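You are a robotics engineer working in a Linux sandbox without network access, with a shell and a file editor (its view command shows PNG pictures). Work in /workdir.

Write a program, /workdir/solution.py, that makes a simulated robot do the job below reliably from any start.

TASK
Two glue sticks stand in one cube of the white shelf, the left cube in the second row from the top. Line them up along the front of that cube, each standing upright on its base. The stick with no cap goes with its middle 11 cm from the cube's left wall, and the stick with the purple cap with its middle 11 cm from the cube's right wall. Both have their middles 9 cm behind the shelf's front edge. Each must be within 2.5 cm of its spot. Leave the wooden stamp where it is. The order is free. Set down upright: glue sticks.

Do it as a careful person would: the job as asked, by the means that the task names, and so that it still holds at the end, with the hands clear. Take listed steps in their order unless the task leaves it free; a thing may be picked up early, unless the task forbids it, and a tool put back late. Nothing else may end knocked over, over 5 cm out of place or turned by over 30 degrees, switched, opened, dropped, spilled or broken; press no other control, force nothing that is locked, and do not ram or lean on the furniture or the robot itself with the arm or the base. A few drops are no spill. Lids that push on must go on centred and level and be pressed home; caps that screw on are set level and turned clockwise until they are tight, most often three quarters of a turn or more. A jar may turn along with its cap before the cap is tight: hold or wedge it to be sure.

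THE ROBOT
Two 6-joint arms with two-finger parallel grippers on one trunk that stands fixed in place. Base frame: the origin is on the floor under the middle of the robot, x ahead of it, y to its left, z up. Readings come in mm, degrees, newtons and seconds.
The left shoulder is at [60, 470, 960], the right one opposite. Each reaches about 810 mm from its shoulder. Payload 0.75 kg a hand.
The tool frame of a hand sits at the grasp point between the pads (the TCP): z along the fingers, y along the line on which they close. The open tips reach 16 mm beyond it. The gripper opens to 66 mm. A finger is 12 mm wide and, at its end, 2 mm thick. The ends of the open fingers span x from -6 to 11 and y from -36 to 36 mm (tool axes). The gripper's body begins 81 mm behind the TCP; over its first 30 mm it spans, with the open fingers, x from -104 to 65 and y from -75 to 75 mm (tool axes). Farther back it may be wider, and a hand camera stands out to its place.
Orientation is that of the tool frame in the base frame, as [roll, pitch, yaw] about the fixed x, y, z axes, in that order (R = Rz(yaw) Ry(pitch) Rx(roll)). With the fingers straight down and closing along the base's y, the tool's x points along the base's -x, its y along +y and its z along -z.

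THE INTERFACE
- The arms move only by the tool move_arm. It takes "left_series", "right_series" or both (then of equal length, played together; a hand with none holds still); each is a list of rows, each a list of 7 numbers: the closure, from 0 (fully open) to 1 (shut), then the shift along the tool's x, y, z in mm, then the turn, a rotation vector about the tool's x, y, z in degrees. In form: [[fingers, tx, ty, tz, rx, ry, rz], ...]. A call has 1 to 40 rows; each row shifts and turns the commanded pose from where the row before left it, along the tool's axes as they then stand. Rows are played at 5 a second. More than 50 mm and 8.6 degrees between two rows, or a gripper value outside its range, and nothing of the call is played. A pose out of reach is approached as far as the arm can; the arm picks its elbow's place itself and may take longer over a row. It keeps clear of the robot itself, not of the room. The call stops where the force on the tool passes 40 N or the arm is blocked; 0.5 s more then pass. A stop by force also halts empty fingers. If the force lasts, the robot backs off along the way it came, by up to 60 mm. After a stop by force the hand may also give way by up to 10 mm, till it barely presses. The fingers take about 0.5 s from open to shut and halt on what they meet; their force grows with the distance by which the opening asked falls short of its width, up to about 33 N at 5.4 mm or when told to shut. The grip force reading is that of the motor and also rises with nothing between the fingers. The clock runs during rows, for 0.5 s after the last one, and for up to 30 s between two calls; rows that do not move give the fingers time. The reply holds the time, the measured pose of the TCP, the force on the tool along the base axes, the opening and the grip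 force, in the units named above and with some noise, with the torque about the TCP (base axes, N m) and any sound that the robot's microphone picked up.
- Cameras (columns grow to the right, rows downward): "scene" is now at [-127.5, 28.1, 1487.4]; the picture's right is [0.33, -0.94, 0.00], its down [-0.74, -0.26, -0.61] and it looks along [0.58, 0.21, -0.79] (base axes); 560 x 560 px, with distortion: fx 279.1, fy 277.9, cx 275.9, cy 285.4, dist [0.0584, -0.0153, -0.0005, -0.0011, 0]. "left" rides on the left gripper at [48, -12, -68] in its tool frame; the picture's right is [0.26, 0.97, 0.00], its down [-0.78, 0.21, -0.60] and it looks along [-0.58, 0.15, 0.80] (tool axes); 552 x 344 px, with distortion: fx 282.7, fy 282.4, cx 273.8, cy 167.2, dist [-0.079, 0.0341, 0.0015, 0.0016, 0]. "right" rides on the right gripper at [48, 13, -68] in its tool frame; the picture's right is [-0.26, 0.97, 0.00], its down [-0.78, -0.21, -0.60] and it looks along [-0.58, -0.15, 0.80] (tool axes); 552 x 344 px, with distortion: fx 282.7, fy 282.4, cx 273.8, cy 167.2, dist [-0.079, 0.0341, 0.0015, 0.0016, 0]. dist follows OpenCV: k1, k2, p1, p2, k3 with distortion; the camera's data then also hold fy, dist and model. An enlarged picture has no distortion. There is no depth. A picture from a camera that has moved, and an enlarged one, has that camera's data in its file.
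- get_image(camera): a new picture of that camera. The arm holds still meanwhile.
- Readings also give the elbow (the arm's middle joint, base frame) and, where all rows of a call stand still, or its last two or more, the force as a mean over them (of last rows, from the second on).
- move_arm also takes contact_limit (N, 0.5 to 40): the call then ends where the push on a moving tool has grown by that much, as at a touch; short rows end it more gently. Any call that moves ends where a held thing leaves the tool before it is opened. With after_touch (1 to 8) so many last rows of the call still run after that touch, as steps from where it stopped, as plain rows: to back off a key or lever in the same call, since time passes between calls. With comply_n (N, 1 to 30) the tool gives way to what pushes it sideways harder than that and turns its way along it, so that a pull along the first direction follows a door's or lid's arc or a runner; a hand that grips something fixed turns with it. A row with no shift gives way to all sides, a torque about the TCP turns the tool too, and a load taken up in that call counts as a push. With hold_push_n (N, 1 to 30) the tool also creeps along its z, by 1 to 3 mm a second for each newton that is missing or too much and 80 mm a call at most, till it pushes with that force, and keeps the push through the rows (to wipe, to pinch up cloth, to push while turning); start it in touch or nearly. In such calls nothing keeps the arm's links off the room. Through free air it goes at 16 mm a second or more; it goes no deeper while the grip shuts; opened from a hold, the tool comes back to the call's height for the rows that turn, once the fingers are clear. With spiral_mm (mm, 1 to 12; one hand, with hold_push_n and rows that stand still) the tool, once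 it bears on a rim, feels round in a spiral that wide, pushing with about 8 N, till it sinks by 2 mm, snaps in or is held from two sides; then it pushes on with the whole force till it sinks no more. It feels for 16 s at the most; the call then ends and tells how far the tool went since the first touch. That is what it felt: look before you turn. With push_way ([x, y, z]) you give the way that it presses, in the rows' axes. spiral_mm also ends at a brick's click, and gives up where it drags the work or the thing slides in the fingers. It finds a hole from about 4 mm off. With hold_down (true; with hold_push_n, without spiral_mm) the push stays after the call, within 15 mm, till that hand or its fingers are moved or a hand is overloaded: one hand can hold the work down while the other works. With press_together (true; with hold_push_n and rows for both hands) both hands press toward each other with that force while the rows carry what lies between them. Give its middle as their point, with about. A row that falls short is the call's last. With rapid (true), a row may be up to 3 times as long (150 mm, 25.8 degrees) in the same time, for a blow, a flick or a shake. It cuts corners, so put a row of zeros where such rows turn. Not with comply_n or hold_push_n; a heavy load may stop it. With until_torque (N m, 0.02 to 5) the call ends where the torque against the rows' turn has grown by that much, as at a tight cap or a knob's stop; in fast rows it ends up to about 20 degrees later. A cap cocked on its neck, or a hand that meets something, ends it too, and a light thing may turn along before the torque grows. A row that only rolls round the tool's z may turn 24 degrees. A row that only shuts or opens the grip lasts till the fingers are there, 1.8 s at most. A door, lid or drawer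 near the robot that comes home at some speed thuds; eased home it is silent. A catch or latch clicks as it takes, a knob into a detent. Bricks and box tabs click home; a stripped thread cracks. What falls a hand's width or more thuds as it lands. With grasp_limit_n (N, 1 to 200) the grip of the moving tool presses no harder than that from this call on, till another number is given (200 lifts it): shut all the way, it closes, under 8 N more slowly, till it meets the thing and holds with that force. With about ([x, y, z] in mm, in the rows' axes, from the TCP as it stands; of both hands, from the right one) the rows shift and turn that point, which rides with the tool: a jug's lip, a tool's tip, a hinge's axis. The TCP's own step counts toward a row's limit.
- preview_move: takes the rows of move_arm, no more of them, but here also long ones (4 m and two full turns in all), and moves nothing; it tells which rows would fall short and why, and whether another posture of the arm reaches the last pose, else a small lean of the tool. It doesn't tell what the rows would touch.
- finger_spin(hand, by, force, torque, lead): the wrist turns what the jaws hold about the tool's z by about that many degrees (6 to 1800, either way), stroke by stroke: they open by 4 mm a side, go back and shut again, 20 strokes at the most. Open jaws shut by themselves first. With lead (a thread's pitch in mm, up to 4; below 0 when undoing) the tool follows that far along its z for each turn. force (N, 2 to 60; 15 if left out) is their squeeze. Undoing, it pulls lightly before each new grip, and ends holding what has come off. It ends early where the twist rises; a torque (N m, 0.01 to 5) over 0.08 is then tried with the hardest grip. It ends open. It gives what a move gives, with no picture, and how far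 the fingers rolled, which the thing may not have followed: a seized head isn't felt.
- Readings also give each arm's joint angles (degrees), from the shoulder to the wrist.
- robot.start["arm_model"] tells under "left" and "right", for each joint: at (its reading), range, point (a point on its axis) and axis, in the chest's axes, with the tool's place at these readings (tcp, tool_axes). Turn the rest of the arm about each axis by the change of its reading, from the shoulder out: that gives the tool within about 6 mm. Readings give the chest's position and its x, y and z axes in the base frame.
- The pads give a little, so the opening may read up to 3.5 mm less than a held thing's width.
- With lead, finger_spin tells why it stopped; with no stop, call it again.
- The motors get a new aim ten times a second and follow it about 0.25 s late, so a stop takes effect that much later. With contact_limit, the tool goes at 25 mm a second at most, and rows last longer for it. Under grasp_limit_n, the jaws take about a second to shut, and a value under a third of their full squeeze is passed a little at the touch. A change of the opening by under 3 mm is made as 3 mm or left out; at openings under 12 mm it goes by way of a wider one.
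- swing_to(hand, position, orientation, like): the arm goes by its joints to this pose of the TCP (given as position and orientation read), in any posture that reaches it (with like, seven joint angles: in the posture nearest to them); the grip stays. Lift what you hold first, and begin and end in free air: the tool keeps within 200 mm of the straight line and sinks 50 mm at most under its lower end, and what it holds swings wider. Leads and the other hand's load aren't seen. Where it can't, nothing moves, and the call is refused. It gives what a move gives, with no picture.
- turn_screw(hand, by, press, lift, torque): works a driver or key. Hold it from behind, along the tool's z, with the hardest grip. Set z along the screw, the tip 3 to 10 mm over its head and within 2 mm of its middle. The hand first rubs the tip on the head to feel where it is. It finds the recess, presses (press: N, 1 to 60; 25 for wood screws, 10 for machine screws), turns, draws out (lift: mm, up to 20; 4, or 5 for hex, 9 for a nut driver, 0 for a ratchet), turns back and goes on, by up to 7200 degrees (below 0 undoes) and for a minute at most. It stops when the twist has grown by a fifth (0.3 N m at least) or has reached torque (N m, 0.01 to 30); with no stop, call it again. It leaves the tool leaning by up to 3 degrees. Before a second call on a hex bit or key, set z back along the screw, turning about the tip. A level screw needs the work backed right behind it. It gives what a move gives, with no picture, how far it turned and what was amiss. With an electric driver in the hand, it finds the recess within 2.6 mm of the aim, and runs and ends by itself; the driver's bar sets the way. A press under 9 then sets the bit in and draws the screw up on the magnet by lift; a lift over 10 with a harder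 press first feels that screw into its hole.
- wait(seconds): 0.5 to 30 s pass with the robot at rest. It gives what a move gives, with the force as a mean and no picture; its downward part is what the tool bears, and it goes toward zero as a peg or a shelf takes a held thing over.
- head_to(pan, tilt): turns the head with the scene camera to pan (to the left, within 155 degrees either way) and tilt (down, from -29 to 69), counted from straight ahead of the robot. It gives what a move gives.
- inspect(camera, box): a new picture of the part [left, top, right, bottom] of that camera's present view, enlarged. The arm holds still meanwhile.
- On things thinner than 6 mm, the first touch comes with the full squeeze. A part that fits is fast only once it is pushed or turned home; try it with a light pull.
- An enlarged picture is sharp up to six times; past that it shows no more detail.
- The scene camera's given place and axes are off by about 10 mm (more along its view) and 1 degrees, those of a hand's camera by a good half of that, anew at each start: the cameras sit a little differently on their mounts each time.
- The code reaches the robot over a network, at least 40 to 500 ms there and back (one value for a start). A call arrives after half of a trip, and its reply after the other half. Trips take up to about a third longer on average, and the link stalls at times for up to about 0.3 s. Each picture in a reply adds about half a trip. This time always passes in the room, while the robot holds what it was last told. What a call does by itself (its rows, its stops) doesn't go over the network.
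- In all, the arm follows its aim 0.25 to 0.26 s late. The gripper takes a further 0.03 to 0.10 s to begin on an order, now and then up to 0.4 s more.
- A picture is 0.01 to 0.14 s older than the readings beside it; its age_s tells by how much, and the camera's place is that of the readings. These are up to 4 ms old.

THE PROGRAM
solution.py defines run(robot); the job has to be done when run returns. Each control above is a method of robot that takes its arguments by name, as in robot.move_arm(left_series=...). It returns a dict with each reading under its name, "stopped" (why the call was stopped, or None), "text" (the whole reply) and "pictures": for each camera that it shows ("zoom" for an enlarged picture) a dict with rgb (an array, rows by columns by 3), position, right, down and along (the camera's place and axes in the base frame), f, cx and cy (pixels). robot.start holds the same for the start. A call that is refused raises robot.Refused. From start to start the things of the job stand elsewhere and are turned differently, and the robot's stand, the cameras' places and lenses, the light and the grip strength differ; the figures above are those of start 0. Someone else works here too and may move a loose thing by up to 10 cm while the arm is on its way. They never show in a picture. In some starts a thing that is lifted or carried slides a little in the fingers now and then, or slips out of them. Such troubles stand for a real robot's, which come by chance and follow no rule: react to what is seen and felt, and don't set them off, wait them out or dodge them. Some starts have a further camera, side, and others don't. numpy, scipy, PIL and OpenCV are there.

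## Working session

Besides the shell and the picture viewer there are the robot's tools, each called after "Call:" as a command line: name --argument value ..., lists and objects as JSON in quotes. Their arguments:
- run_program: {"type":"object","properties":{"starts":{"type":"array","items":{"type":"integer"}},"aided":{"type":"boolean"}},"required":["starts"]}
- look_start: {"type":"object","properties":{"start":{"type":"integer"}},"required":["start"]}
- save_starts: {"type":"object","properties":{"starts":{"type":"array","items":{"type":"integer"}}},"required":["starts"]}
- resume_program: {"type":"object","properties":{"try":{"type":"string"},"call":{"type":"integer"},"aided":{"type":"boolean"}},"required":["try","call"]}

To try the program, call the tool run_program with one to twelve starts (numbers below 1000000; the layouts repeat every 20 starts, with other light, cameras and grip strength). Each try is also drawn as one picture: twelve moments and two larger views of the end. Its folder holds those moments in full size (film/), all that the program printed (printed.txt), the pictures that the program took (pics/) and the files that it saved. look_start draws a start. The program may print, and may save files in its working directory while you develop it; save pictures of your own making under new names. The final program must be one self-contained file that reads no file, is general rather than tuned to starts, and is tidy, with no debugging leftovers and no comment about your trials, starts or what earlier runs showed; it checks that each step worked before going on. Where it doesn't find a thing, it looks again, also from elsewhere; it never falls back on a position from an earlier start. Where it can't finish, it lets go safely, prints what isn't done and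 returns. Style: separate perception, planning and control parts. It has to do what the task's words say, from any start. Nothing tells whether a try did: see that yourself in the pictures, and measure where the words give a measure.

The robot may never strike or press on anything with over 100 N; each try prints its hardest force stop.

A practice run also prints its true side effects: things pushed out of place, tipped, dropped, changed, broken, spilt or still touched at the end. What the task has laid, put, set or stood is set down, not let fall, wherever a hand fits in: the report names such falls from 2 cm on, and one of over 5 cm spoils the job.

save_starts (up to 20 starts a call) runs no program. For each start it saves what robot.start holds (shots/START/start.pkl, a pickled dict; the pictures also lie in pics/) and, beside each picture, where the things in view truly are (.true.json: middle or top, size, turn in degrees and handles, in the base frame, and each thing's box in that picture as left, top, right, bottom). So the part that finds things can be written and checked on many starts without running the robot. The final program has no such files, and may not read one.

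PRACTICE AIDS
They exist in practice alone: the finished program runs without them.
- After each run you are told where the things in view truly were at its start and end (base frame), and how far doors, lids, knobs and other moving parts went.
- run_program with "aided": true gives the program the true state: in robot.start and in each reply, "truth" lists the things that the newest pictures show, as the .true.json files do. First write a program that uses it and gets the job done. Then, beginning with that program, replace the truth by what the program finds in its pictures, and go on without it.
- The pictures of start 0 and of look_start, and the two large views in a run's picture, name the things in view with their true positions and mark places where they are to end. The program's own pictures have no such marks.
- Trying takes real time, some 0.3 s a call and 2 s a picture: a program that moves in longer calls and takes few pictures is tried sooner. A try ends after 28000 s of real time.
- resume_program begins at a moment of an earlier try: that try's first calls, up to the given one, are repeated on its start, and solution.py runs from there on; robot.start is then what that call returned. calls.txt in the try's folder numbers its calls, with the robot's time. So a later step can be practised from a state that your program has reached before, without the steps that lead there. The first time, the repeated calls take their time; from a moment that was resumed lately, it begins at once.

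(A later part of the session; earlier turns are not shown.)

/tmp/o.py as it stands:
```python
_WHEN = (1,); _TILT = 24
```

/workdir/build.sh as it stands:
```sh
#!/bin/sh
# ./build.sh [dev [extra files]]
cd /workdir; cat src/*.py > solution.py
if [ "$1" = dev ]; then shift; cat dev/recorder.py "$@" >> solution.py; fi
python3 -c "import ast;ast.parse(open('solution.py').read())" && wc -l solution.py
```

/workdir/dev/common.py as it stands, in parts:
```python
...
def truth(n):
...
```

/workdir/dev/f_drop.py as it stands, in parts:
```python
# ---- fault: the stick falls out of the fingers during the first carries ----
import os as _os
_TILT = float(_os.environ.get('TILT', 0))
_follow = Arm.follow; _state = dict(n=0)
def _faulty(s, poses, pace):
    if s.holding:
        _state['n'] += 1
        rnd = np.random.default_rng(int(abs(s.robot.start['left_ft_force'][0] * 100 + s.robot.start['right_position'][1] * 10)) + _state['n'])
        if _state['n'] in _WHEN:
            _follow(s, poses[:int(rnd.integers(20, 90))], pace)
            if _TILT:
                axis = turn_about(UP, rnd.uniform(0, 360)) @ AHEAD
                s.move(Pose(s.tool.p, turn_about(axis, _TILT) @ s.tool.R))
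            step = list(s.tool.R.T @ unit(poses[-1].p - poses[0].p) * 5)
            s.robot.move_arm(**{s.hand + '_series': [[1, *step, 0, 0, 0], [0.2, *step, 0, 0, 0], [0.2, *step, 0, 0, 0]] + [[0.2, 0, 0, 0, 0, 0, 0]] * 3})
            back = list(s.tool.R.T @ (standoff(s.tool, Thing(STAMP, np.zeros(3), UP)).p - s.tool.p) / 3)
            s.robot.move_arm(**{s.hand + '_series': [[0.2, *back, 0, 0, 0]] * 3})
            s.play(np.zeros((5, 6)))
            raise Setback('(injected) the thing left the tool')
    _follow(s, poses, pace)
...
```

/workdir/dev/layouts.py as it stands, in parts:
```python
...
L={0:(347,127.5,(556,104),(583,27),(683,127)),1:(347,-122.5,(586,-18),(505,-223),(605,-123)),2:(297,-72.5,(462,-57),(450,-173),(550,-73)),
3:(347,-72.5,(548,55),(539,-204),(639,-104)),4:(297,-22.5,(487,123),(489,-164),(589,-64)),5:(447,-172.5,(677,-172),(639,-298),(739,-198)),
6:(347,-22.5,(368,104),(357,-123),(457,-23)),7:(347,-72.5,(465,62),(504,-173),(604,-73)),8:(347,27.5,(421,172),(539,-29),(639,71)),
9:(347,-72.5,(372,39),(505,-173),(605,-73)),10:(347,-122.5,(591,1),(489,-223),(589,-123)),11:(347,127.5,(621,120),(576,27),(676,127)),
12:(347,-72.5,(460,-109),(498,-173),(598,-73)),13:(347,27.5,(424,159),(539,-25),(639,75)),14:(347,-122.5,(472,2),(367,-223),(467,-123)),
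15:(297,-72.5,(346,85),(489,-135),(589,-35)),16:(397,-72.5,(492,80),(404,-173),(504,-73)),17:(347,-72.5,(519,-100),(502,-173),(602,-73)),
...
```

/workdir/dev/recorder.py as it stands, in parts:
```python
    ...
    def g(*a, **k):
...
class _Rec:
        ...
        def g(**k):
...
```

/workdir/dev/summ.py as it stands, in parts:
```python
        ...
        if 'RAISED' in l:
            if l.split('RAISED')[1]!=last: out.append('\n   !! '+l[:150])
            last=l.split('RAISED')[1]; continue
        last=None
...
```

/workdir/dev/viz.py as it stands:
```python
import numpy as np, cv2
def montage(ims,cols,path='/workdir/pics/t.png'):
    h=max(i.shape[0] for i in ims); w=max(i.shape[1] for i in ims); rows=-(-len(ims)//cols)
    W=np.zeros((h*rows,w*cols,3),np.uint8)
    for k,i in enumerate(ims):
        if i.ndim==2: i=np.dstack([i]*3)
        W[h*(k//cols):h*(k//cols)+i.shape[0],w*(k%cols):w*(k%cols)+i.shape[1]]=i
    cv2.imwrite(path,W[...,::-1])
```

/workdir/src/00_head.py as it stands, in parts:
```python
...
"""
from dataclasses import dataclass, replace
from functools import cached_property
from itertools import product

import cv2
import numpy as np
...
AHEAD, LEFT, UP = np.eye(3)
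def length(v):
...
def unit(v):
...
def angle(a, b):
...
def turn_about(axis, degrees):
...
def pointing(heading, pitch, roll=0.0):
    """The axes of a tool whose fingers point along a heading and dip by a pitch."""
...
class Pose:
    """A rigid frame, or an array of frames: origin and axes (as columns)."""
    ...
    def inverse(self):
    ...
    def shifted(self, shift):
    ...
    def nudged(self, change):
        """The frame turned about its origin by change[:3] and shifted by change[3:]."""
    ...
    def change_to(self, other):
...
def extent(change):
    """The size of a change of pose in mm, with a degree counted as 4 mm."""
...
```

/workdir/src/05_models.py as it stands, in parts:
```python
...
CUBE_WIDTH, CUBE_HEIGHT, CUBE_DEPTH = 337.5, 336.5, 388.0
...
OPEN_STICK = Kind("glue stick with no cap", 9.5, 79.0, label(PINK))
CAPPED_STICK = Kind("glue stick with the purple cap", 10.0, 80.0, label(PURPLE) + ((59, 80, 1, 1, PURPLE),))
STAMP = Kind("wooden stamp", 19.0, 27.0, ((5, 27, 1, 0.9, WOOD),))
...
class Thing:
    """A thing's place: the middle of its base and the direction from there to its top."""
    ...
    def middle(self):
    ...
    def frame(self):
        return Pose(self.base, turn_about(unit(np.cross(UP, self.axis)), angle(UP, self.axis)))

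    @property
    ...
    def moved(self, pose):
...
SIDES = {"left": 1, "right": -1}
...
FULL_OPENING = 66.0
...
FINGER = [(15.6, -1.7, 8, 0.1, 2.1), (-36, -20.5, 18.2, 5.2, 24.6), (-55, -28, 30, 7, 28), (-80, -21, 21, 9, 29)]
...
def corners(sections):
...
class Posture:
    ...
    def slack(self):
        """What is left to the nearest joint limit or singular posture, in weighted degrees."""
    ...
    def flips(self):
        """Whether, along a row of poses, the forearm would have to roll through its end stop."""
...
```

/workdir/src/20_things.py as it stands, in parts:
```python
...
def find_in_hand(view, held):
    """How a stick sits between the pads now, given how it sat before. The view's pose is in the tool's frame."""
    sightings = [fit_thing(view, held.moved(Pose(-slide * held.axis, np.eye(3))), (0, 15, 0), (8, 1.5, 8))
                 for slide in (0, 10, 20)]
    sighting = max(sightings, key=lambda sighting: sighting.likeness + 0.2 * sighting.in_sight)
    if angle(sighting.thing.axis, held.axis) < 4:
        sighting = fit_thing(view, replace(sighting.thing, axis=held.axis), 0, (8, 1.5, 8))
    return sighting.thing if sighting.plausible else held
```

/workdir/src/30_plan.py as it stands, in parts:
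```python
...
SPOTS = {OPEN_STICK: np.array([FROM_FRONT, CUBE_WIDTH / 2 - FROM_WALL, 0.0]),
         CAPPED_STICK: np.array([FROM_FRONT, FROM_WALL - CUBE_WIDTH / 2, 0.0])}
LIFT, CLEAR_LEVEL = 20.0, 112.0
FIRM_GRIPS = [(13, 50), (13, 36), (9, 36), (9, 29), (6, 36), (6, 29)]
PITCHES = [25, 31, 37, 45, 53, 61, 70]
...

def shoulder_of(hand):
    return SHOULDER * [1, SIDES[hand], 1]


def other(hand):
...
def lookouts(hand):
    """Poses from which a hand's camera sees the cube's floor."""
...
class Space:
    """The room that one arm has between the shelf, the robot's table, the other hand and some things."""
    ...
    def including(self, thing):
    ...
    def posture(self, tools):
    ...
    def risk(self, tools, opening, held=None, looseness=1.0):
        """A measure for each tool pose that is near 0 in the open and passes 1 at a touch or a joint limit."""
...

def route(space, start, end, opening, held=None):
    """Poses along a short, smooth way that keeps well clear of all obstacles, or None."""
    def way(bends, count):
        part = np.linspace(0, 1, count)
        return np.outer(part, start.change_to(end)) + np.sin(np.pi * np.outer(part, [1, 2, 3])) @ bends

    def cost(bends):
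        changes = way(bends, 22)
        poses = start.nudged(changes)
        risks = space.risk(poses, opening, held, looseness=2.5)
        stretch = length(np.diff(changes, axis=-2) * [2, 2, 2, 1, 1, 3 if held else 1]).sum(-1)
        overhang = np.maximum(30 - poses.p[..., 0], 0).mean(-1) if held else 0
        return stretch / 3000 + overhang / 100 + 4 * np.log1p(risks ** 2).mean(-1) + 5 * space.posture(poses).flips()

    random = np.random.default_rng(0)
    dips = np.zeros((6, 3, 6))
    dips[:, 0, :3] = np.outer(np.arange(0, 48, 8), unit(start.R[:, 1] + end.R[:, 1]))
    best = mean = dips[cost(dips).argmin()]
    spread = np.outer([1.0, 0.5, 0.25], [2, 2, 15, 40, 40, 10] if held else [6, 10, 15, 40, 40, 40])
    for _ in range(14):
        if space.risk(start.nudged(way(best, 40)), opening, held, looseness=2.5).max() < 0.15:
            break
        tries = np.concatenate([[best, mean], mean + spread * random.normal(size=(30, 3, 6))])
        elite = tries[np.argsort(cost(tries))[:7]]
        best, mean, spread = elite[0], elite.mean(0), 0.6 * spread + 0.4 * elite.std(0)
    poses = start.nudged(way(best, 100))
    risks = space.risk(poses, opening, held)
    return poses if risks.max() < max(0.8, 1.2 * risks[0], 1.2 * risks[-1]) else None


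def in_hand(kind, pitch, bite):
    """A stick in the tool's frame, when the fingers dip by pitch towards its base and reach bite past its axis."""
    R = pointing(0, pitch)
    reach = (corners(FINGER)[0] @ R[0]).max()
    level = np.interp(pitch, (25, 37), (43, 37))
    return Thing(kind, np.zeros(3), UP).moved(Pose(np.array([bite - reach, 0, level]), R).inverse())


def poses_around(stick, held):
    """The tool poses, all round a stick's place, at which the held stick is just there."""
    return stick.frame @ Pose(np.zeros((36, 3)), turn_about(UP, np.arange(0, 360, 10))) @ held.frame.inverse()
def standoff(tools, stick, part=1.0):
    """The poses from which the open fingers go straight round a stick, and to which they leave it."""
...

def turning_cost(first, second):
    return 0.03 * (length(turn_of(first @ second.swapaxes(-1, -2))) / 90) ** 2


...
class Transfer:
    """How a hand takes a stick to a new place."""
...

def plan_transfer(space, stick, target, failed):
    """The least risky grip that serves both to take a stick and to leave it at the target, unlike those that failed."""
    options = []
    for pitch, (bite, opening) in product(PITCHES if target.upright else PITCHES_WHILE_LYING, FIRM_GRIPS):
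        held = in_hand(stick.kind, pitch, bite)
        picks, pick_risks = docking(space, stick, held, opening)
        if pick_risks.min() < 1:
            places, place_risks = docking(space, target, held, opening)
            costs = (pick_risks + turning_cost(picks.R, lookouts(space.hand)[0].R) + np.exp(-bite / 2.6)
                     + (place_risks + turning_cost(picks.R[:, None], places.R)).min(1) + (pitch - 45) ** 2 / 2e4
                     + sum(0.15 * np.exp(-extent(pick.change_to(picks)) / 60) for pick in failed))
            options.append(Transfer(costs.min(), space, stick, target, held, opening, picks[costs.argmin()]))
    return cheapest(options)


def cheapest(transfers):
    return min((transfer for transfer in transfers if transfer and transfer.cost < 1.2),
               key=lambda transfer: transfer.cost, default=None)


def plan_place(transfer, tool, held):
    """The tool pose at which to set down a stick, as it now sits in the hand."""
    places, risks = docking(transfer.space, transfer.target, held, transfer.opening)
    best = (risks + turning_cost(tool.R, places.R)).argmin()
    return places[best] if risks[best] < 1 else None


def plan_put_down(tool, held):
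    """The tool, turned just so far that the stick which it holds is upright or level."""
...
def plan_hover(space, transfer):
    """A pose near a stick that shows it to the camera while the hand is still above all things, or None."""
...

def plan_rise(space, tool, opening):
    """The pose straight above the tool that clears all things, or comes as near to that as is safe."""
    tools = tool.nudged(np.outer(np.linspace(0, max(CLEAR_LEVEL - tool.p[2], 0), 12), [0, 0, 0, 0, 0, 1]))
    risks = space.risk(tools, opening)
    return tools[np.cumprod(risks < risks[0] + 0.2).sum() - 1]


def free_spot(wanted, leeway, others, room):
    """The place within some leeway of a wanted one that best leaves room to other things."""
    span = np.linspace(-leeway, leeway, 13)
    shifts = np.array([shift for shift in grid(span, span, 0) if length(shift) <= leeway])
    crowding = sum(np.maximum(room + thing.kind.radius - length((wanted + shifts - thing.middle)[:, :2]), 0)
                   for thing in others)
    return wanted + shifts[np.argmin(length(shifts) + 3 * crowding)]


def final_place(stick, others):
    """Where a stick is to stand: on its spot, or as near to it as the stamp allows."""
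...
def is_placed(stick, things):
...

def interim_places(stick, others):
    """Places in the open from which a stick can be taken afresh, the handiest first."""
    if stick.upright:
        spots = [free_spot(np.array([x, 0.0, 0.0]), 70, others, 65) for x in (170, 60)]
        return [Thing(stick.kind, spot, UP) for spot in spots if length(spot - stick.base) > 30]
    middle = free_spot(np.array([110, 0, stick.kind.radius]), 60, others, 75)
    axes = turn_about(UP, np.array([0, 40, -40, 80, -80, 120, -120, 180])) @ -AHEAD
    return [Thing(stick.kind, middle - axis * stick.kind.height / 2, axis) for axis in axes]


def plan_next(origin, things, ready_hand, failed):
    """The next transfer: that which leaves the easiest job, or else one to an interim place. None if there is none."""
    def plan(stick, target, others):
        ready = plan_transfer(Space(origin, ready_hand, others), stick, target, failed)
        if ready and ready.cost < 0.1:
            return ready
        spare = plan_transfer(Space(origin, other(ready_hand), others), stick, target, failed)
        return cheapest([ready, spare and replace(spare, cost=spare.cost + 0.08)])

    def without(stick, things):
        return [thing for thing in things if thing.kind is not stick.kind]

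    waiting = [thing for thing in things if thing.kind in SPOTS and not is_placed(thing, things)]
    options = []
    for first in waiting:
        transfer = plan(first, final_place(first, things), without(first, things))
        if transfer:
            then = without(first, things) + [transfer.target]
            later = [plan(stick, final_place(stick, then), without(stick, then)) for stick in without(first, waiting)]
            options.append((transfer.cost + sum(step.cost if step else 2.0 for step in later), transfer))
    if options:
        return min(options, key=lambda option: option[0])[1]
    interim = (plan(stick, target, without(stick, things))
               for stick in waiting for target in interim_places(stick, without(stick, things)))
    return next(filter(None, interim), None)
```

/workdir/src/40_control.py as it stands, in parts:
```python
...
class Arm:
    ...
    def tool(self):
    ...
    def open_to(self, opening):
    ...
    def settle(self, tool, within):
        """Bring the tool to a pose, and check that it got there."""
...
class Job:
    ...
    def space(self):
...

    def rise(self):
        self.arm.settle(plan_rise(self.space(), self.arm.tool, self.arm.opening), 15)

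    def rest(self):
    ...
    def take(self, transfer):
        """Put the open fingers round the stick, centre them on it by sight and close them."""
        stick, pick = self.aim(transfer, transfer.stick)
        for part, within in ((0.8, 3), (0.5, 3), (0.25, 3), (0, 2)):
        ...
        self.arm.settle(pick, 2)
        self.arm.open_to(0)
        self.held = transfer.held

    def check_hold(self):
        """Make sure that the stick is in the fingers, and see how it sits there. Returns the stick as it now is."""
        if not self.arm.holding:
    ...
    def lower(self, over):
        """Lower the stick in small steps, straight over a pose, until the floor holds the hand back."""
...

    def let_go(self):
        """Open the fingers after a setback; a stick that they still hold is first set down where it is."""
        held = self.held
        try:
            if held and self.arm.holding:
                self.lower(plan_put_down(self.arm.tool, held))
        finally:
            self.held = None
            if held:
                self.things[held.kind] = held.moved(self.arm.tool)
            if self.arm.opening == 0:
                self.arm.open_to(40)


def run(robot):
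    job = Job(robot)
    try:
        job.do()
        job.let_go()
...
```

```bash
cd /workdir && cat > dev/bench.py <<'E'
exec(open('/workdir/dev/common.py').read())
def case(seed,mode):
    r=np.random.default_rng(seed); n=seed%20; T=truth(n); origin=np.array([*L[n][:2],743.]); k=[OPEN_STICK,CAPPED_STICK][r.integers(2)]
    o=OPEN_STICK if k is CAPPED_STICK else CAPPED_STICK
    if r.random()<.5: T[o]=final_place(T[o],T.values())
    if mode=='moved': k=[OPEN_STICK,CAPPED_STICK,STAMP][r.integers(3)]
    while True:
        a=turn_about(UP,r.uniform(0,360))@AHEAD
        if mode=='lying':
            s=r.random(); t=Thing(k,T[k].base*s+SPOTS[k]*(1-s)+a*r.uniform(-15,10)+r.normal(0,12,3)*[1,1,0]+UP*k.radius,a)
        else: t=Thing(k,T[k].base+a*r.uniform(40,100),UP)
        h=t.hull
        if abs(h[:,1]).max()<CUBE_WIDTH/2-(0 if mode=='lying' else 10) and h[:,0].max()<CUBE_DEPTH-5 and t.middle[0]>15 and all(length(h[:,None]-u.hull).min()>12 for u in T.values() if u.kind is not k): break
    T[k]=t; return origin,T,t
def hd(v): return np.degrees(np.arctan2(v[1],v[0]))
def desc(t): return '(%.0f,%.0f%s)'%(*t.middle[:2],'' if t.upright else ' a%.0f'%hd(t.axis))
def ang(p): return 'h%.0f p%.0f%s'%(hd(p.R[:,2]),np.degrees(np.arcsin(-p.R[2,2])),'^' if p.R[2,0]>0 else '')
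def sim(seed,mode):
    origin,T,t=case(seed,mode); hand='left' if origin[1]>0 else 'right'; out=[f'{seed} X{origin[0]:.0f} Y{origin[1]:.0f} {t.kind.name[-6:]} {desc(t)}:']; failed=[]; t0=time.time(); ok=False
    for _ in range(9):
        tr=plan_next(origin,list(T.values()),hand,failed)
        if tr is None: ok=all(is_placed(T[k],T.values()) for k in SPOTS); break
        hand=tr.space.hand; sp=Space(origin,hand,T.values()); look=lookouts(hand)[0]; hov=plan_hover(sp,tr) or look
        place=plan_place(tr,tr.pick,tr.held); bad=None
        if route(sp,look,hov,66) is None: bad='hover'
        elif route(sp,hov,standoff(tr.pick,tr.stick),tr.opening) is None: bad='approach'
        elif place is None or route(tr.space,tr.pick.shifted(LIFT*UP),place.shifted(LIFT*UP),18,tr.held) is None: bad='carry'
        else:
            sp=tr.space.including(tr.target)
            if route(sp,plan_rise(sp,standoff(place,tr.target),tr.opening),look,tr.opening) is None: bad='RETURN'
        if bad or tr.stick.kind is t.kind or tr.cost>.5: out.append(f'[{hand[0]} {ang(tr.pick)}>{desc(tr.target)} c{tr.cost:.2f}{" !"+bad if bad else ""}]')
        if bad=='RETURN': break
        if bad: failed.append(tr.pick)
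        else: T[tr.stick.kind]=tr.target
    return ok,('ok  ' if ok else 'FAIL ')+' '.join(out)[:260]+' %.0fs'%(time.time()-t0)
def job(a): return sim(*a)
if __name__=='__main__':
    from multiprocessing import Pool
    with Pool(2) as p: res=p.map(job,[(s,sys.argv[1]) for s in eval(sys.argv[2])],1)
    for ok,s in res:
        if len(sys.argv)>3 or not ok or '!' in s: print(s)
    print(sum(r[0] for r in res),'of',len(res))
E
OMP_NUM_THREADS=1 OPENBLAS_NUM_THREADS=1 python3 dev/bench.py lying "range(24)" v
```

```text
FAIL 0 X347 Y128 le cap (141,-32 a15): [l h24 p60>(120,-20 a60) c0.97] [l h60 p60>(120,-20 a60) c0.78] [l h60 p60>(120,-20 a60) c0.78] [l h60 p60>(120,-20 a60) c0.78] [l h60 p60>(120,-20 a60) c0.78] [l h60 p60>(120,-20 a60) c0.78] [l h60 p60>(120,-20 a60) c0.78] [l 48s
FAIL 1 X347 Y-122 no cap (257,121 a52): 6s
FAIL 2 X297 Y-72 le cap (125,-103 a-67): 5s
FAIL 3 X347 Y-72 le cap (94,-105 a-96): 5s
FAIL 4 X297 Y-22 le cap (138,-79 a-9): [r h-10 p45>(120,-20 a-0) c1.02] [r h-0 p45>(120,-20 a-0) c1.03] [r h-0 p45>(120,-20 a-0) c1.03] [r h-0 p45>(120,-20 a-0) c1.03] [r h-0 p45>(120,-20 a-0) c1.03] [r h-0 p45>(120,-20 a-0) c1.03] [r h-0 p45>(120,-20 a-0) c1.03] [ 51s
FAIL 5 X447 Y-172 le cap (94,-87 a-174): [r h-4 p65^>(90,-59) c0.97 !approach] [r h-2 p59^>(90,-59) c1.11 !approach] [r h-11 p74^>(120,-20 a140) c1.09 !approach] 13s
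FAIL 6 X347 Y-22 no cap (29,132 a133): 4s
FAIL 7 X347 Y-72 le cap (98,-100 a-81): [r h-80 p45>(120,-20 a-0) c1.05] [r h0 p60>(120,-20 a-0) c0.98] [r h0 p60>(120,-20 a-0) c0.98] [r h0 p60>(120,-20 a-0) c0.98] [r h0 p60>(120,-20 a-0) c0.98] [r h0 p60>(120,-20 a-0) c0.98] [r h0 p60>(120,-20 a-0) c0.98] [r h0  48s
FAIL 8 X347 Y28 le cap (149,-26 a115): 6s
FAIL 9 X347 Y-72 no cap (115,87 a10): [r h10 p60>(120,20 a-0) c1.07] [r h0 p60>(120,20 a-0) c1.10] [r h0 p60>(120,20 a-0) c1.10] [r h0 p60>(120,20 a-0) c1.10] [r h0 p60>(120,20 a-0) c1.10] [r h0 p60>(120,20 a-0) c1.10] [r h0 p60>(120,20 a-0) c1.10] [r h0 p60>(120,2 52s
FAIL 10 X347 Y-122 le cap (117,-88 a-62): [r h-60 p45>(120,-20 a-0) c1.04] [r h-0 p45>(120,-20 a-0) c1.03] [r h-0 p45>(120,-20 a-0) c1.03] [r h-0 p45>(120,-20 a-0) c1.03] [r h-0 p45>(120,-20 a-0) c1.03] [r h-0 p45>(120,-20 a-0) c1.03] [r h-0 p45>(120,-20 a-0) c1.03 49s
ok  11 X347 Y128 no cap (66,47 a-143): [l h33 p45^>(90,59) c0.64] 1s
FAIL 12 X347 Y-72 le cap (168,-133 a-37): 6s
FAIL 13 X347 Y28 le cap (131,-60 a-68): 6s
FAIL 14 X347 Y-122 no cap (123,77 a-107): 4s
ok  15 X297 Y-72 le cap (66,-20 a124): [r h-51 p53^>(90,-59) c0.57] [r h80 p37>(90,59) c0.60] 5s
ok  16 X397 Y-72 le cap (33,-64 a67): [r h-121 p65^>(90,-59) c0.70] 1s
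FAIL 17 X347 Y-72 le cap (86,-95 a-159): 4s
ok  18 X347 Y-72 le cap (105,-18 a101): [r h-56 p63^>(90,-59) c1.17] 5s
ok  19 X297 Y-22 le cap (71,-22 a99): [r h-64 p64^>(90,-59) c1.00] 5s
FAIL 20 X347 Y128 le cap (186,-67 a44): 4s
FAIL 21 X347 Y-122 no cap (84,14 a-104): 6s
FAIL 22 X297 Y-72 le cap (143,-55 a32): 4s
FAIL 23 X347 Y-72 no cap (105,107 a46): 6s
5 of 24
```

```bash
cd /workdir && python3 - <<'E'
def sub(p,a,b):
    s=open(p).read(); assert s.count(a)==1,(p,a,s.count(a)); open(p,'w').write(s.replace(a,b))
def between(p,a,b,new):
    s=open(p).read(); i=s.index(a); j=s.index(b,i) if b else len(s); open(p,'w').write(s[:i]+new+s[j:])
sub('src/05_models.py','''        return Pose(self.base, turn_about(unit(np.cross(UP, self.axis)), angle(UP, self.axis)))
''','''        return Pose(self.base, pointing(np.degrees(np.arctan2(self.axis[1], self.axis[0])), angle(UP, self.axis) - 90))
''')
p='src/30_plan.py'
between(p,'FIRM_GRIPS =','\n\n\ndef shoulder_of','''COST_OF_GIVING_UP = 6.0


@dataclass(frozen=True)
class Grip:
    """A way to hold a stick: the fingers dip by pitch towards its base and reach bite past its axis."""
    pitch: float
    roll: float
    bite: float
    opening: float

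    def holding(self, kind):
        """The held stick, in the tool's frame."""
        R = pointing(0, self.pitch, self.roll)
        reach = (corners(FINGER)[0] @ R[0]).max()
        level = np.interp(self.pitch, (25, 37), (43, 37))
        return Thing(kind, np.zeros(3), UP).moved(Pose(np.array([self.bite - reach, 0, level]), R).inverse())


STANDING_GRIPS = [Grip(pitch, 0, bite, opening) for pitch in (25, 31, 37, 45, 53, 61, 70)
                  for bite, opening in ((13, 50), (13, 36), (9, 36), (9, 29), (6, 36), (6, 29))]
LYING_GRIPS = [Grip(pitch, roll, 7, opening) for pitch in (-52, -45, -30, 30, 38, 45, 52)
               for roll in (0, 180) for opening in (36, 50, 62)]
# The closing fingers turn a lying stick into line, so they need not be quite square to it.
SKEWS = np.arange(-45, 46, 7.5)''')
between(p,'def route(','def turning_cost','''def route(space, start, end, opening, held=None):
    """Poses along a short, smooth way that keeps well clear of all obstacles, or None."""
    def way(change, bends, count):
        part = np.linspace(0, 1, count)
        return np.outer(part, change) + np.sin(np.pi * np.outer(part, [1, 2, 3])) @ bends

    def cost(changes):
        poses = start.nudged(changes)
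        risks = space.risk(poses, opening, held, looseness=2.5)
        stretch = length(np.diff(changes, axis=-2) * [2, 2, 2, 1, 1, 3 if held else 1]).sum(-1)
        overhang = np.maximum(30 - poses.p[..., 0], 0).mean(-1) if held else 0
        return stretch / 3000 + overhang / 100 + 4 * np.log1p(risks ** 2).mean(-1) + 5 * space.posture(poses).flips()

    def bend(change, spread, tries, count):
        """Bend the straight way by the cross-entropy method."""
        dips = np.zeros((6, 3, 6))
        dips[:, 0, :3] = np.outer(np.arange(0, 48, 8), unit(np.cross(UP, start.R[:, 2] + end.R[:, 2])))
        best = mean = dips[cost(way(change, dips, count)).argmin()]
        spread = np.outer([1.0, 0.5, 0.25], spread)
        for _ in range(count * 2 // 3):
            if space.risk(start.nudged(way(change, best, 40)), opening, held, looseness=2.5).max() < 0.15:
                break
            bends = np.concatenate([[best, mean], mean + spread * random.normal(size=(tries, 3, 6))])
            elite = bends[np.argsort(cost(way(change, bends, count)))[:7]]
            best, mean, spread = elite[0], elite.mean(0), 0.6 * spread + 0.4 * elite.std(0)
        return start.nudged(way(change, best, 100))

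    random = np.random.default_rng(0)
    direct = start.change_to(end)
    other_way_round = direct - np.append(360 * unit(direct[:3]), np.zeros(3))
    slight, wide = [2, 2, 15, 40, 40, 10] if held else [6, 10, 15, 40, 40, 40], [30, 30, 30, 70, 70, 70]
    for search in ((direct, slight, 30, 22), (direct, wide, 60, 40), (other_way_round, wide, 60, 40)):
        poses = bend(*search)
        risks = space.risk(poses, opening, held)
        if risks.max() < max(0.8, 1.2 * risks[0], 1.2 * risks[-1]) and not space.posture(poses).flips():
            return poses
    return None


def standoff(tools, stick, part=1.0):
    """The poses from which the open fingers go straight round a stick, and to which they leave it."""
    ahead = tools.R[..., 2]
    return tools.shifted(part * (15 * UP - 45 * unit(ahead * [1, 1, 0]) if stick.upright else -50 * ahead))


def docking(space, stick, held, opening, skews=(0,)):
    """The tool poses that hold a stick at its place, from all sides, and the risk of going in and out at each."""
    turns = turn_about(UP, np.arange(0, 360, 10) if stick.upright else np.array(skews))
    from_above = stick.frame @ Pose(np.zeros(3), turn_about(UP, 180)) @ held.frame.inverse()
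    tools = Pose(stick.middle - turns @ stick.middle, turns) @ from_above
    reached = space.posture(tools).slack() > 0
    risks = np.full(len(reached), np.inf)
    risks[reached] = np.max([space.including(stick).risk(standoff(tools[reached], stick, part), opening)
                             for part in (0, 0.3, 0.6, 1)], 0)
    return tools, np.where(risks < 1, risks, np.inf)


''')
between(p,'def plan_transfer(','def plan_place','''def plan_transfer(space, stick, target, failed):
    """The least risky grip that serves both to take a stick and to leave it at the target, unlike those that failed."""
    options = []
    for grip in STANDING_GRIPS if stick.upright else LYING_GRIPS:
        held = grip.holding(stick.kind)
        picks, pick_risks = docking(space, stick, held, grip.opening, SKEWS)
        if pick_risks.min() < 1:
            places, place_risks = docking(space, target, held, grip.opening)
            costs = (pick_risks + turning_cost(picks.R, lookouts(space.hand)[0].R)
                     + (place_risks + turning_cost(picks.R[:, None], places.R)).min(1)
                     + np.exp(-grip.bite / 2.6) + (abs(grip.pitch) - 45) ** 2 / 2e4
                     + sum(0.15 * np.exp(-extent(pick.change_to(picks)) / 60) for pick in failed))
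            options.append(Transfer(costs.min(), space, stick, target, held, grip.opening, picks[costs.argmin()]))
    return cheapest(options)


def cheapest(transfers):
    return min((transfer for transfer in transfers if transfer and transfer.cost < 1.6),
               key=lambda transfer: transfer.cost, default=None)


''')
between(p,'def interim_places(',None,'''def interim_places(stick, others):
    """Places in the open from which a stick can be taken afresh."""
    if stick.upright:
        return [Thing(stick.kind, free_spot(x * AHEAD, 70, others, 65), UP) for x in (170, 90)]
    middle = free_spot(np.array([110, 0, stick.kind.radius]), 60, others, 75)
    axes = turn_about(UP, np.array([60, -60, 80, -80, 100, -100, 180])) @ AHEAD
    return [Thing(stick.kind, middle - axis * stick.kind.height / 2, axis) for axis in axes]


def without(stick, things):
    return [thing for thing in things if thing.kind is not stick.kind]


def plan_next(origin, things, ready_hand, failed):
    """The first transfer of the easiest way to do the job, if need be by way of an interim place, or None."""
    def plan(stick, target, others):
        ready = plan_transfer(Space(origin, ready_hand, others), stick, target, failed)
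        if ready and ready.cost < 0.1:
            return ready
        spare = plan_transfer(Space(origin, other(ready_hand), others), stick, target, failed)
        return cheapest([ready, spare and replace(spare, cost=spare.cost + 0.08)])

    def search(things, detour=False):
        """The cost of what is left of the job, and its first transfer."""
        sticks = [thing for thing in things if thing.kind in SPOTS]
        moves = [(stick, final_place(stick, things)) for stick in sticks if not is_placed(stick, things)]
        options = [(COST_OF_GIVING_UP * len(moves), None)]
        if detour:
            moves = [(stick, place) for stick in sticks for place in interim_places(stick, without(stick, things))]
        for stick, target in moves:
            transfer = plan(stick, target, without(stick, things))
            if transfer:
                options.append((transfer.cost + search(without(stick, things) + [target])[0], transfer))
        return min(options, key=itemgetter(0))

    best = search(things)
    if best[0] >= COST_OF_GIVING_UP:
        best = min(best, search(things, detour=True), key=itemgetter(0))
    return best[1]


''')
sub('src/00_head.py','from itertools import product\n','from itertools import product\nfrom operator import itemgetter\n')
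E
cat > dev/edit.py <<'E'
def sub(p,a,b):
    p='/workdir/src/'+p; s=open(p).read(); assert s.count(a)==1,(p,a,s.count(a)); open(p,'w').write(s.replace(a,b))
def between(p,a,b,new):
    p='/workdir/src/'+p; s=open(p).read(); i=s.index(a); j=s.index(b,i) if b else len(s); open(p,'w').write(s[:i]+new+s[j:])
E
OMP_NUM_THREADS=1 OPENBLAS_NUM_THREADS=1 timeout 570 python3 dev/bench.py lying "range(24)" v
```

```text
FAIL 0 X347 Y128 le cap (141,-32 a15): 11s
FAIL 1 X347 Y-122 no cap (257,121 a52): 20s
FAIL 2 X297 Y-72 le cap (125,-103 a-67): 10s
FAIL 3 X347 Y-72 le cap (94,-105 a-96): 10s
FAIL 4 X297 Y-22 le cap (138,-79 a-9): 23s
ok  5 X447 Y-172 le cap (94,-87 a-174): [r h-17 p38>(90,-59) c0.47] 5s
FAIL 6 X347 Y-22 no cap (29,132 a133): 9s
FAIL 7 X347 Y-72 le cap (98,-100 a-81): 22s
ok  8 X347 Y28 le cap (149,-26 a115): [l h-20 p60>(90,-59) c0.59] 7s
FAIL 9 X347 Y-72 no cap (115,87 a10): 11s
FAIL 10 X347 Y-122 le cap (117,-88 a-62): 11s
ok  11 X347 Y128 no cap (66,47 a-143): [l h29 p38>(90,59) c0.53] 5s
FAIL 12 X347 Y-72 le cap (168,-133 a-37): 20s
FAIL 13 X347 Y28 le cap (131,-60 a-68): 21s
ok  14 X347 Y-122 no cap (123,77 a-107): [r h43 p60>(90,59) c0.59] 2s
ok  15 X297 Y-72 le cap (66,-20 a124): [r h-56 p52^>(90,-59) c0.48] [r h80 p37>(90,59) c0.60] 6s
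ok  16 X397 Y-72 le cap (33,-64 a67): [r h-91 p60>(90,-59) c0.48] 7s
ok  17 X347 Y-72 le cap (86,-95 a-159): [r h-24 p60>(90,-59) c0.61] 8s
ok  18 X347 Y-72 le cap (105,-18 a101): [r h-56 p60>(90,-59) c0.48] 8s
ok  19 X297 Y-22 le cap (71,-22 a99): [r h-59 p60^>(90,-59) c0.54] 6s
FAIL 20 X347 Y128 le cap (186,-67 a44): 10s
ok  21 X347 Y-122 no cap (84,14 a-104): [r h31 p60>(90,59) c0.65] 5s
FAIL 22 X297 Y-72 le cap (143,-55 a32): 9s
FAIL 23 X347 Y-72 no cap (105,107 a46): 25s
10 of 24
```

```bash
cd /workdir && cat > /tmp/m.py <<'E'
exec(open('/workdir/dev/common.py').read())
def ok(sp,st,grips,skews):
    return any(docking(sp,st,g.holding(st.kind),g.opening,skews)[1].min()<0.45 for g in grips)
put=[Grip(p,0,7,36) for p in (-52,-45,-30,-15)]; up=[Grip(p,r,7,62) for p in (25,30,38,45,52) for r in (0,180)]
for X,Y in ((347,-72),(297,-22),(447,-172),(347,-122)):
    print(X,Y)
    for x in (45,70,100,140):
        row=[]
        for y in (-100,-50,0,50,100):
            sps=[Space(np.array([X,Y,743.]),h,[]) for h in SIDES]; res=[]
            def st(a):
                ax=turn_about(UP,a)@AHEAD; return Thing(OPEN_STICK,np.array([x,y,9.5])-40*ax,ax)
            for sgn in (1,-1):
                mx=next((a for a in range(120,10,-10) if any(ok(s,st(sgn*a),put,(0,)) for s in sps)),0)
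                mn=next((a for a in range(40,181,10) if any(ok(s,st(sgn*a),up,SKEWS) for s in sps)),999)
                res.append('%3d/%3d%s'%(mx,mn,'*' if mx>=mn else ' '))
            row.append(' '.join(res))
        print('%3d'%x,' | '.join(row))
E
OMP_NUM_THREADS=1 timeout 570 python3 /tmp/m.py
```

```text
347 -72
 45   0/ 40   90/160  |  40/ 40* 100/120  |  60/ 60* 100/ 80* |  80/110   70/ 60* |  80/160    0/ 40 
 70   0/ 50   80/170  |  20/ 40   90/120  |  50/ 70  100/ 90* |  70/110   50/ 70  |  70/170    0/ 60 
100   0/ 60   80/170  |  20/ 60   80/120  |  40/ 90   80/100  |  50/120   30/ 80  |  70/170    0/ 70 
140   0/ 80   70/170  |   0/ 80   60/140  |  30/100   50/120  |  30/120    0/100  |  40/170    0/ 90 
297 -22
 45   0/ 60   80/160  |  30/ 40   90/110  |  50/ 80   90/ 90* |  80/110   40/ 70  |  80/160    0/ 60 
 70   0/ 70   80/170  |  20/ 60   80/120  |  40/ 90   90/100  |  60/120   30/ 80  |  60/170    0/ 80 
100   0/ 80   70/170  |  20/ 70   70/130  |  40/100   60/110  |  50/120   20/ 90  |  50/170    0/ 90 
140   0/100   50/170  |   0/100   40/140  |  20/110   30/130  |  30/130    0/120  |  40/170    0/110 
447 -172
 45   0/ 40   90/160  |  60/ 40* 110/120  |  70/ 50* 120/ 40* | 120/110*  90/ 40* | 120/160    0/ 40 
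 70   0/ 40   90/170  |  40/ 40* 120/120* |  60/ 70  110/ 70* | 120/110*  70/ 40* | 110/170    0/ 40 
100   0/ 40   80/170  |  20/ 60  120/120* |  50/ 80   80/ 80* | 110/110*  40/ 40* |  90/170    0/ 50 
140   0/ 70   60/170  |  20/ 80   70/120  |  40/100   40/ 90  |  70/120   20/ 70  |  80/170    0/ 70 
347 -122
 45   0/ 40  110/170  |  50/ 40* 100/120  |  50/ 40* 100/ 80* |  70/ 40* 100/ 40* |  80/160    0/ 40 
 70   0/ 40  110/170  |  20/ 40  110/120  |  30/ 40   90/ 90* |  60/110  100/ 70* |  80/170    0/ 60 
100   0/ 50  100/170  |  20/ 40  110/120  |  30/ 60   80/110  |  60/110   80/ 90  |  70/170    0/ 80 
140   0/ 60   80/170  |   0/ 50   90/130  |  20/ 80  100/120  |  30/110   50/110  |  60/170    0/ 90 
```

```bash
cd /workdir && python3 - <<'E'
exec(open('dev/edit.py').read())
p='30_plan.py'
between(p,'def plan_rise(','def free_spot','''def plan_shift(space, tool, opening, shift):
    """The tool, shifted in a straight line by as much of a shift as is safe."""
    tools = tool.nudged(np.outer(np.linspace(0, 1, 12), [0, 0, 0, *shift]))
    risks = space.risk(tools, opening)
    return tools[np.cumprod(risks < risks[0] + 0.2).sum() - 1]


''')
between(p,'    middle = free_spot(np.array([110','def without','''    middles = [free_spot(np.array([55, y, stick.kind.radius]), 15, others, 60) for y in (-25, 25)]
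    axes = turn_about(UP, np.array([70, -70, 90, -90])) @ AHEAD
    return [Thing(stick.kind, middle - axis * stick.kind.height / 2, axis) for middle, axis in product(middles, axes)]


''')
sub(p,'SKEWS = np.arange(-45, 46, 7.5)','SKEWS = np.arange(-56, 57, 7)')
sub(p,'for opening in (36, 50, 62)','for opening in (36, 50, FULL_OPENING)')
sub(p,'(-52, -45, -30, 30, 38, 45, 52)','(-52, -45, -30, -15, 25, 31, 38, 45, 52)')
p='40_control.py'
sub(p,'''    def rise(self):
        self.arm.settle(plan_rise(self.space(), self.arm.tool, self.arm.opening), 15)
''','''    def shift(self, by):
        self.arm.settle(plan_shift(self.space(), self.arm.tool, self.arm.opening, by), 12)

    def rise(self):
        self.shift(UP * max(CLEAR_LEVEL - self.arm.tool.p[2], 0))
''')
between(p,'    def let_go(self):','def run(','''    def let_go(self):
        """Open the fingers and back out after a setback; a stick that they still hold is first set down."""
        if self.held is None:
            return
        with suppress(Setback):
            if self.arm.holding:
                self.lower(plan_put_down(self.arm.tool, self.held))
        kind, below = self.held.kind, self.arm.tool.p * [1, 1, 0]
        self.held = None
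        self.arm.open_to(36)
        self.shift(-55 * self.arm.tool.R[:, 2])
        self.things[kind] = Thing(kind, below, UP)


''')
sub(p,'''        self.arm.open_to(0)
        self.held = transfer.held
''','''        self.held = transfer.held
        del self.things[stick.kind]
        self.arm.open_to(0)
''')
sub('00_head.py','from dataclasses','from contextlib import suppress\nfrom dataclasses')
sub('20_things.py','(0, 15, 0), (8, 1.5, 8))','(4, 15, 4), (8, 1.5, 8))')
E
sed -i 's/plan_rise(sp,standoff(place,tr.target),tr.opening)/plan_shift(sp,standoff(place,tr.target),tr.opening,UP*max(0,CLEAR_LEVEL-standoff(place,tr.target).p[2]))/' dev/bench.py
OMP_NUM_THREADS=1 OPENBLAS_NUM_THREADS=1 timeout 570 python3 dev/bench.py lying "range(24)" v
```

```text
ok  0 X347 Y128 le cap (141,-32 a15): [l h15 p60>(42,18 a90) c0.67] [l h-62 p65>(90,-59) c0.99] 20s
FAIL 1 X347 Y-122 no cap (257,121 a52): 25s
FAIL 2 X297 Y-72 le cap (125,-103 a-67): 13s
FAIL 3 X347 Y-72 le cap (94,-105 a-96): 15s
FAIL 4 X297 Y-22 le cap (138,-79 a-9): 30s
ok  5 X447 Y-172 le cap (94,-87 a-174): [r h-22 p45>(90,-59) c0.48] 10s
FAIL 6 X347 Y-22 no cap (29,132 a133): 14s
ok  7 X347 Y-72 le cap (98,-100 a-81): [r h-39 p60>(55,25 a70) c0.91] [r h-61 p65>(90,-59) c0.69] 35s
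ok  8 X347 Y28 le cap (149,-26 a115): [l h-30 p38>(90,-59) c0.53] 7s
ok  9 X347 Y-72 no cap (115,87 a10): [r h31 p75>(55,25 a-90) c0.96] [r h48 p65>(90,59) c0.67] 23s
ok  10 X347 Y-122 le cap (117,-88 a-62): [r h-27 p60>(42,18 a70) c0.80] [r h-145 p65^>(90,-59) c0.96] 18s
ok  11 X347 Y128 no cap (66,47 a-143): [l h30 p38>(90,59) c0.53] 4s
FAIL 12 X347 Y-72 le cap (168,-133 a-37): 25s
FAIL 13 X347 Y28 le cap (131,-60 a-68): 29s
ok  14 X347 Y-122 no cap (123,77 a-107): [r h45 p59>(90,59) c0.58] 2s
ok  15 X297 Y-72 le cap (66,-20 a124): [r h-56 p52^>(90,-59) c0.48] [r h80 p37>(90,59) c0.60] 6s
ok  16 X397 Y-72 le cap (33,-64 a67): [r h-92 p65>(90,-59) c0.48] 7s
ok  17 X347 Y-72 le cap (86,-95 a-159): [r h-14 p38>(90,-59) c0.59] 2s
ok  18 X347 Y-72 le cap (105,-18 a101): [r h-58 p65>(90,-59) c0.48] 11s
ok  19 X297 Y-22 le cap (71,-22 a99): [r h-53 p59^>(90,-59) c0.54] 6s
ok  20 X347 Y128 le cap (186,-67 a44): [l h9 p60>(42,18 a90) c0.78] [l h-62 p65>(90,-59) c0.99] 19s
ok  21 X347 Y-122 no cap (84,14 a-104): [r h41 p65>(90,59) c0.58] 6s
FAIL 22 X297 Y-72 le cap (143,-55 a32): 13s
ok  23 X347 Y-72 no cap (105,107 a46): [r h32 p60>(55,25 a70) c1.01] [r h-61 p65>(90,59) c0.72] 39s
16 of 24
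```

```bash
cd /workdir && python3 - <<'E'
s=open('dev/f_drop.py').read()
s=s.replace("axis = turn_about(UP, rnd.uniform(0, 360)) @ AHEAD","axis = turn_about(UP, rnd.choice(_DIRS)) @ LEFT")
s=s.replace("import os as _os\n_TILT = float(_os.environ.get('TILT', 0))\n","")
open('dev/f_drop.py','w').write(s)
s=open('dev/summ.py').read()
s=s.replace("out.append('\\n  %s %s %s(","out.append(('\\n  a%.0f'%np.degrees(np.arctan2(*nums(re.search(r'ax\\[(.*?)\\]',l)[1])[1::-1])) if 'ax' in l.split('->')[0] else '\\n')+'  %s %s %s(")
open('dev/summ.py','w').write(s)
E
printf '_WHEN = (1,); _TILT = 22; _DIRS=[125,-125]\n' > /tmp/o.py; ./build.sh dev dev/f_drop.py /tmp/o.py
```

```text
1348 solution.py
```

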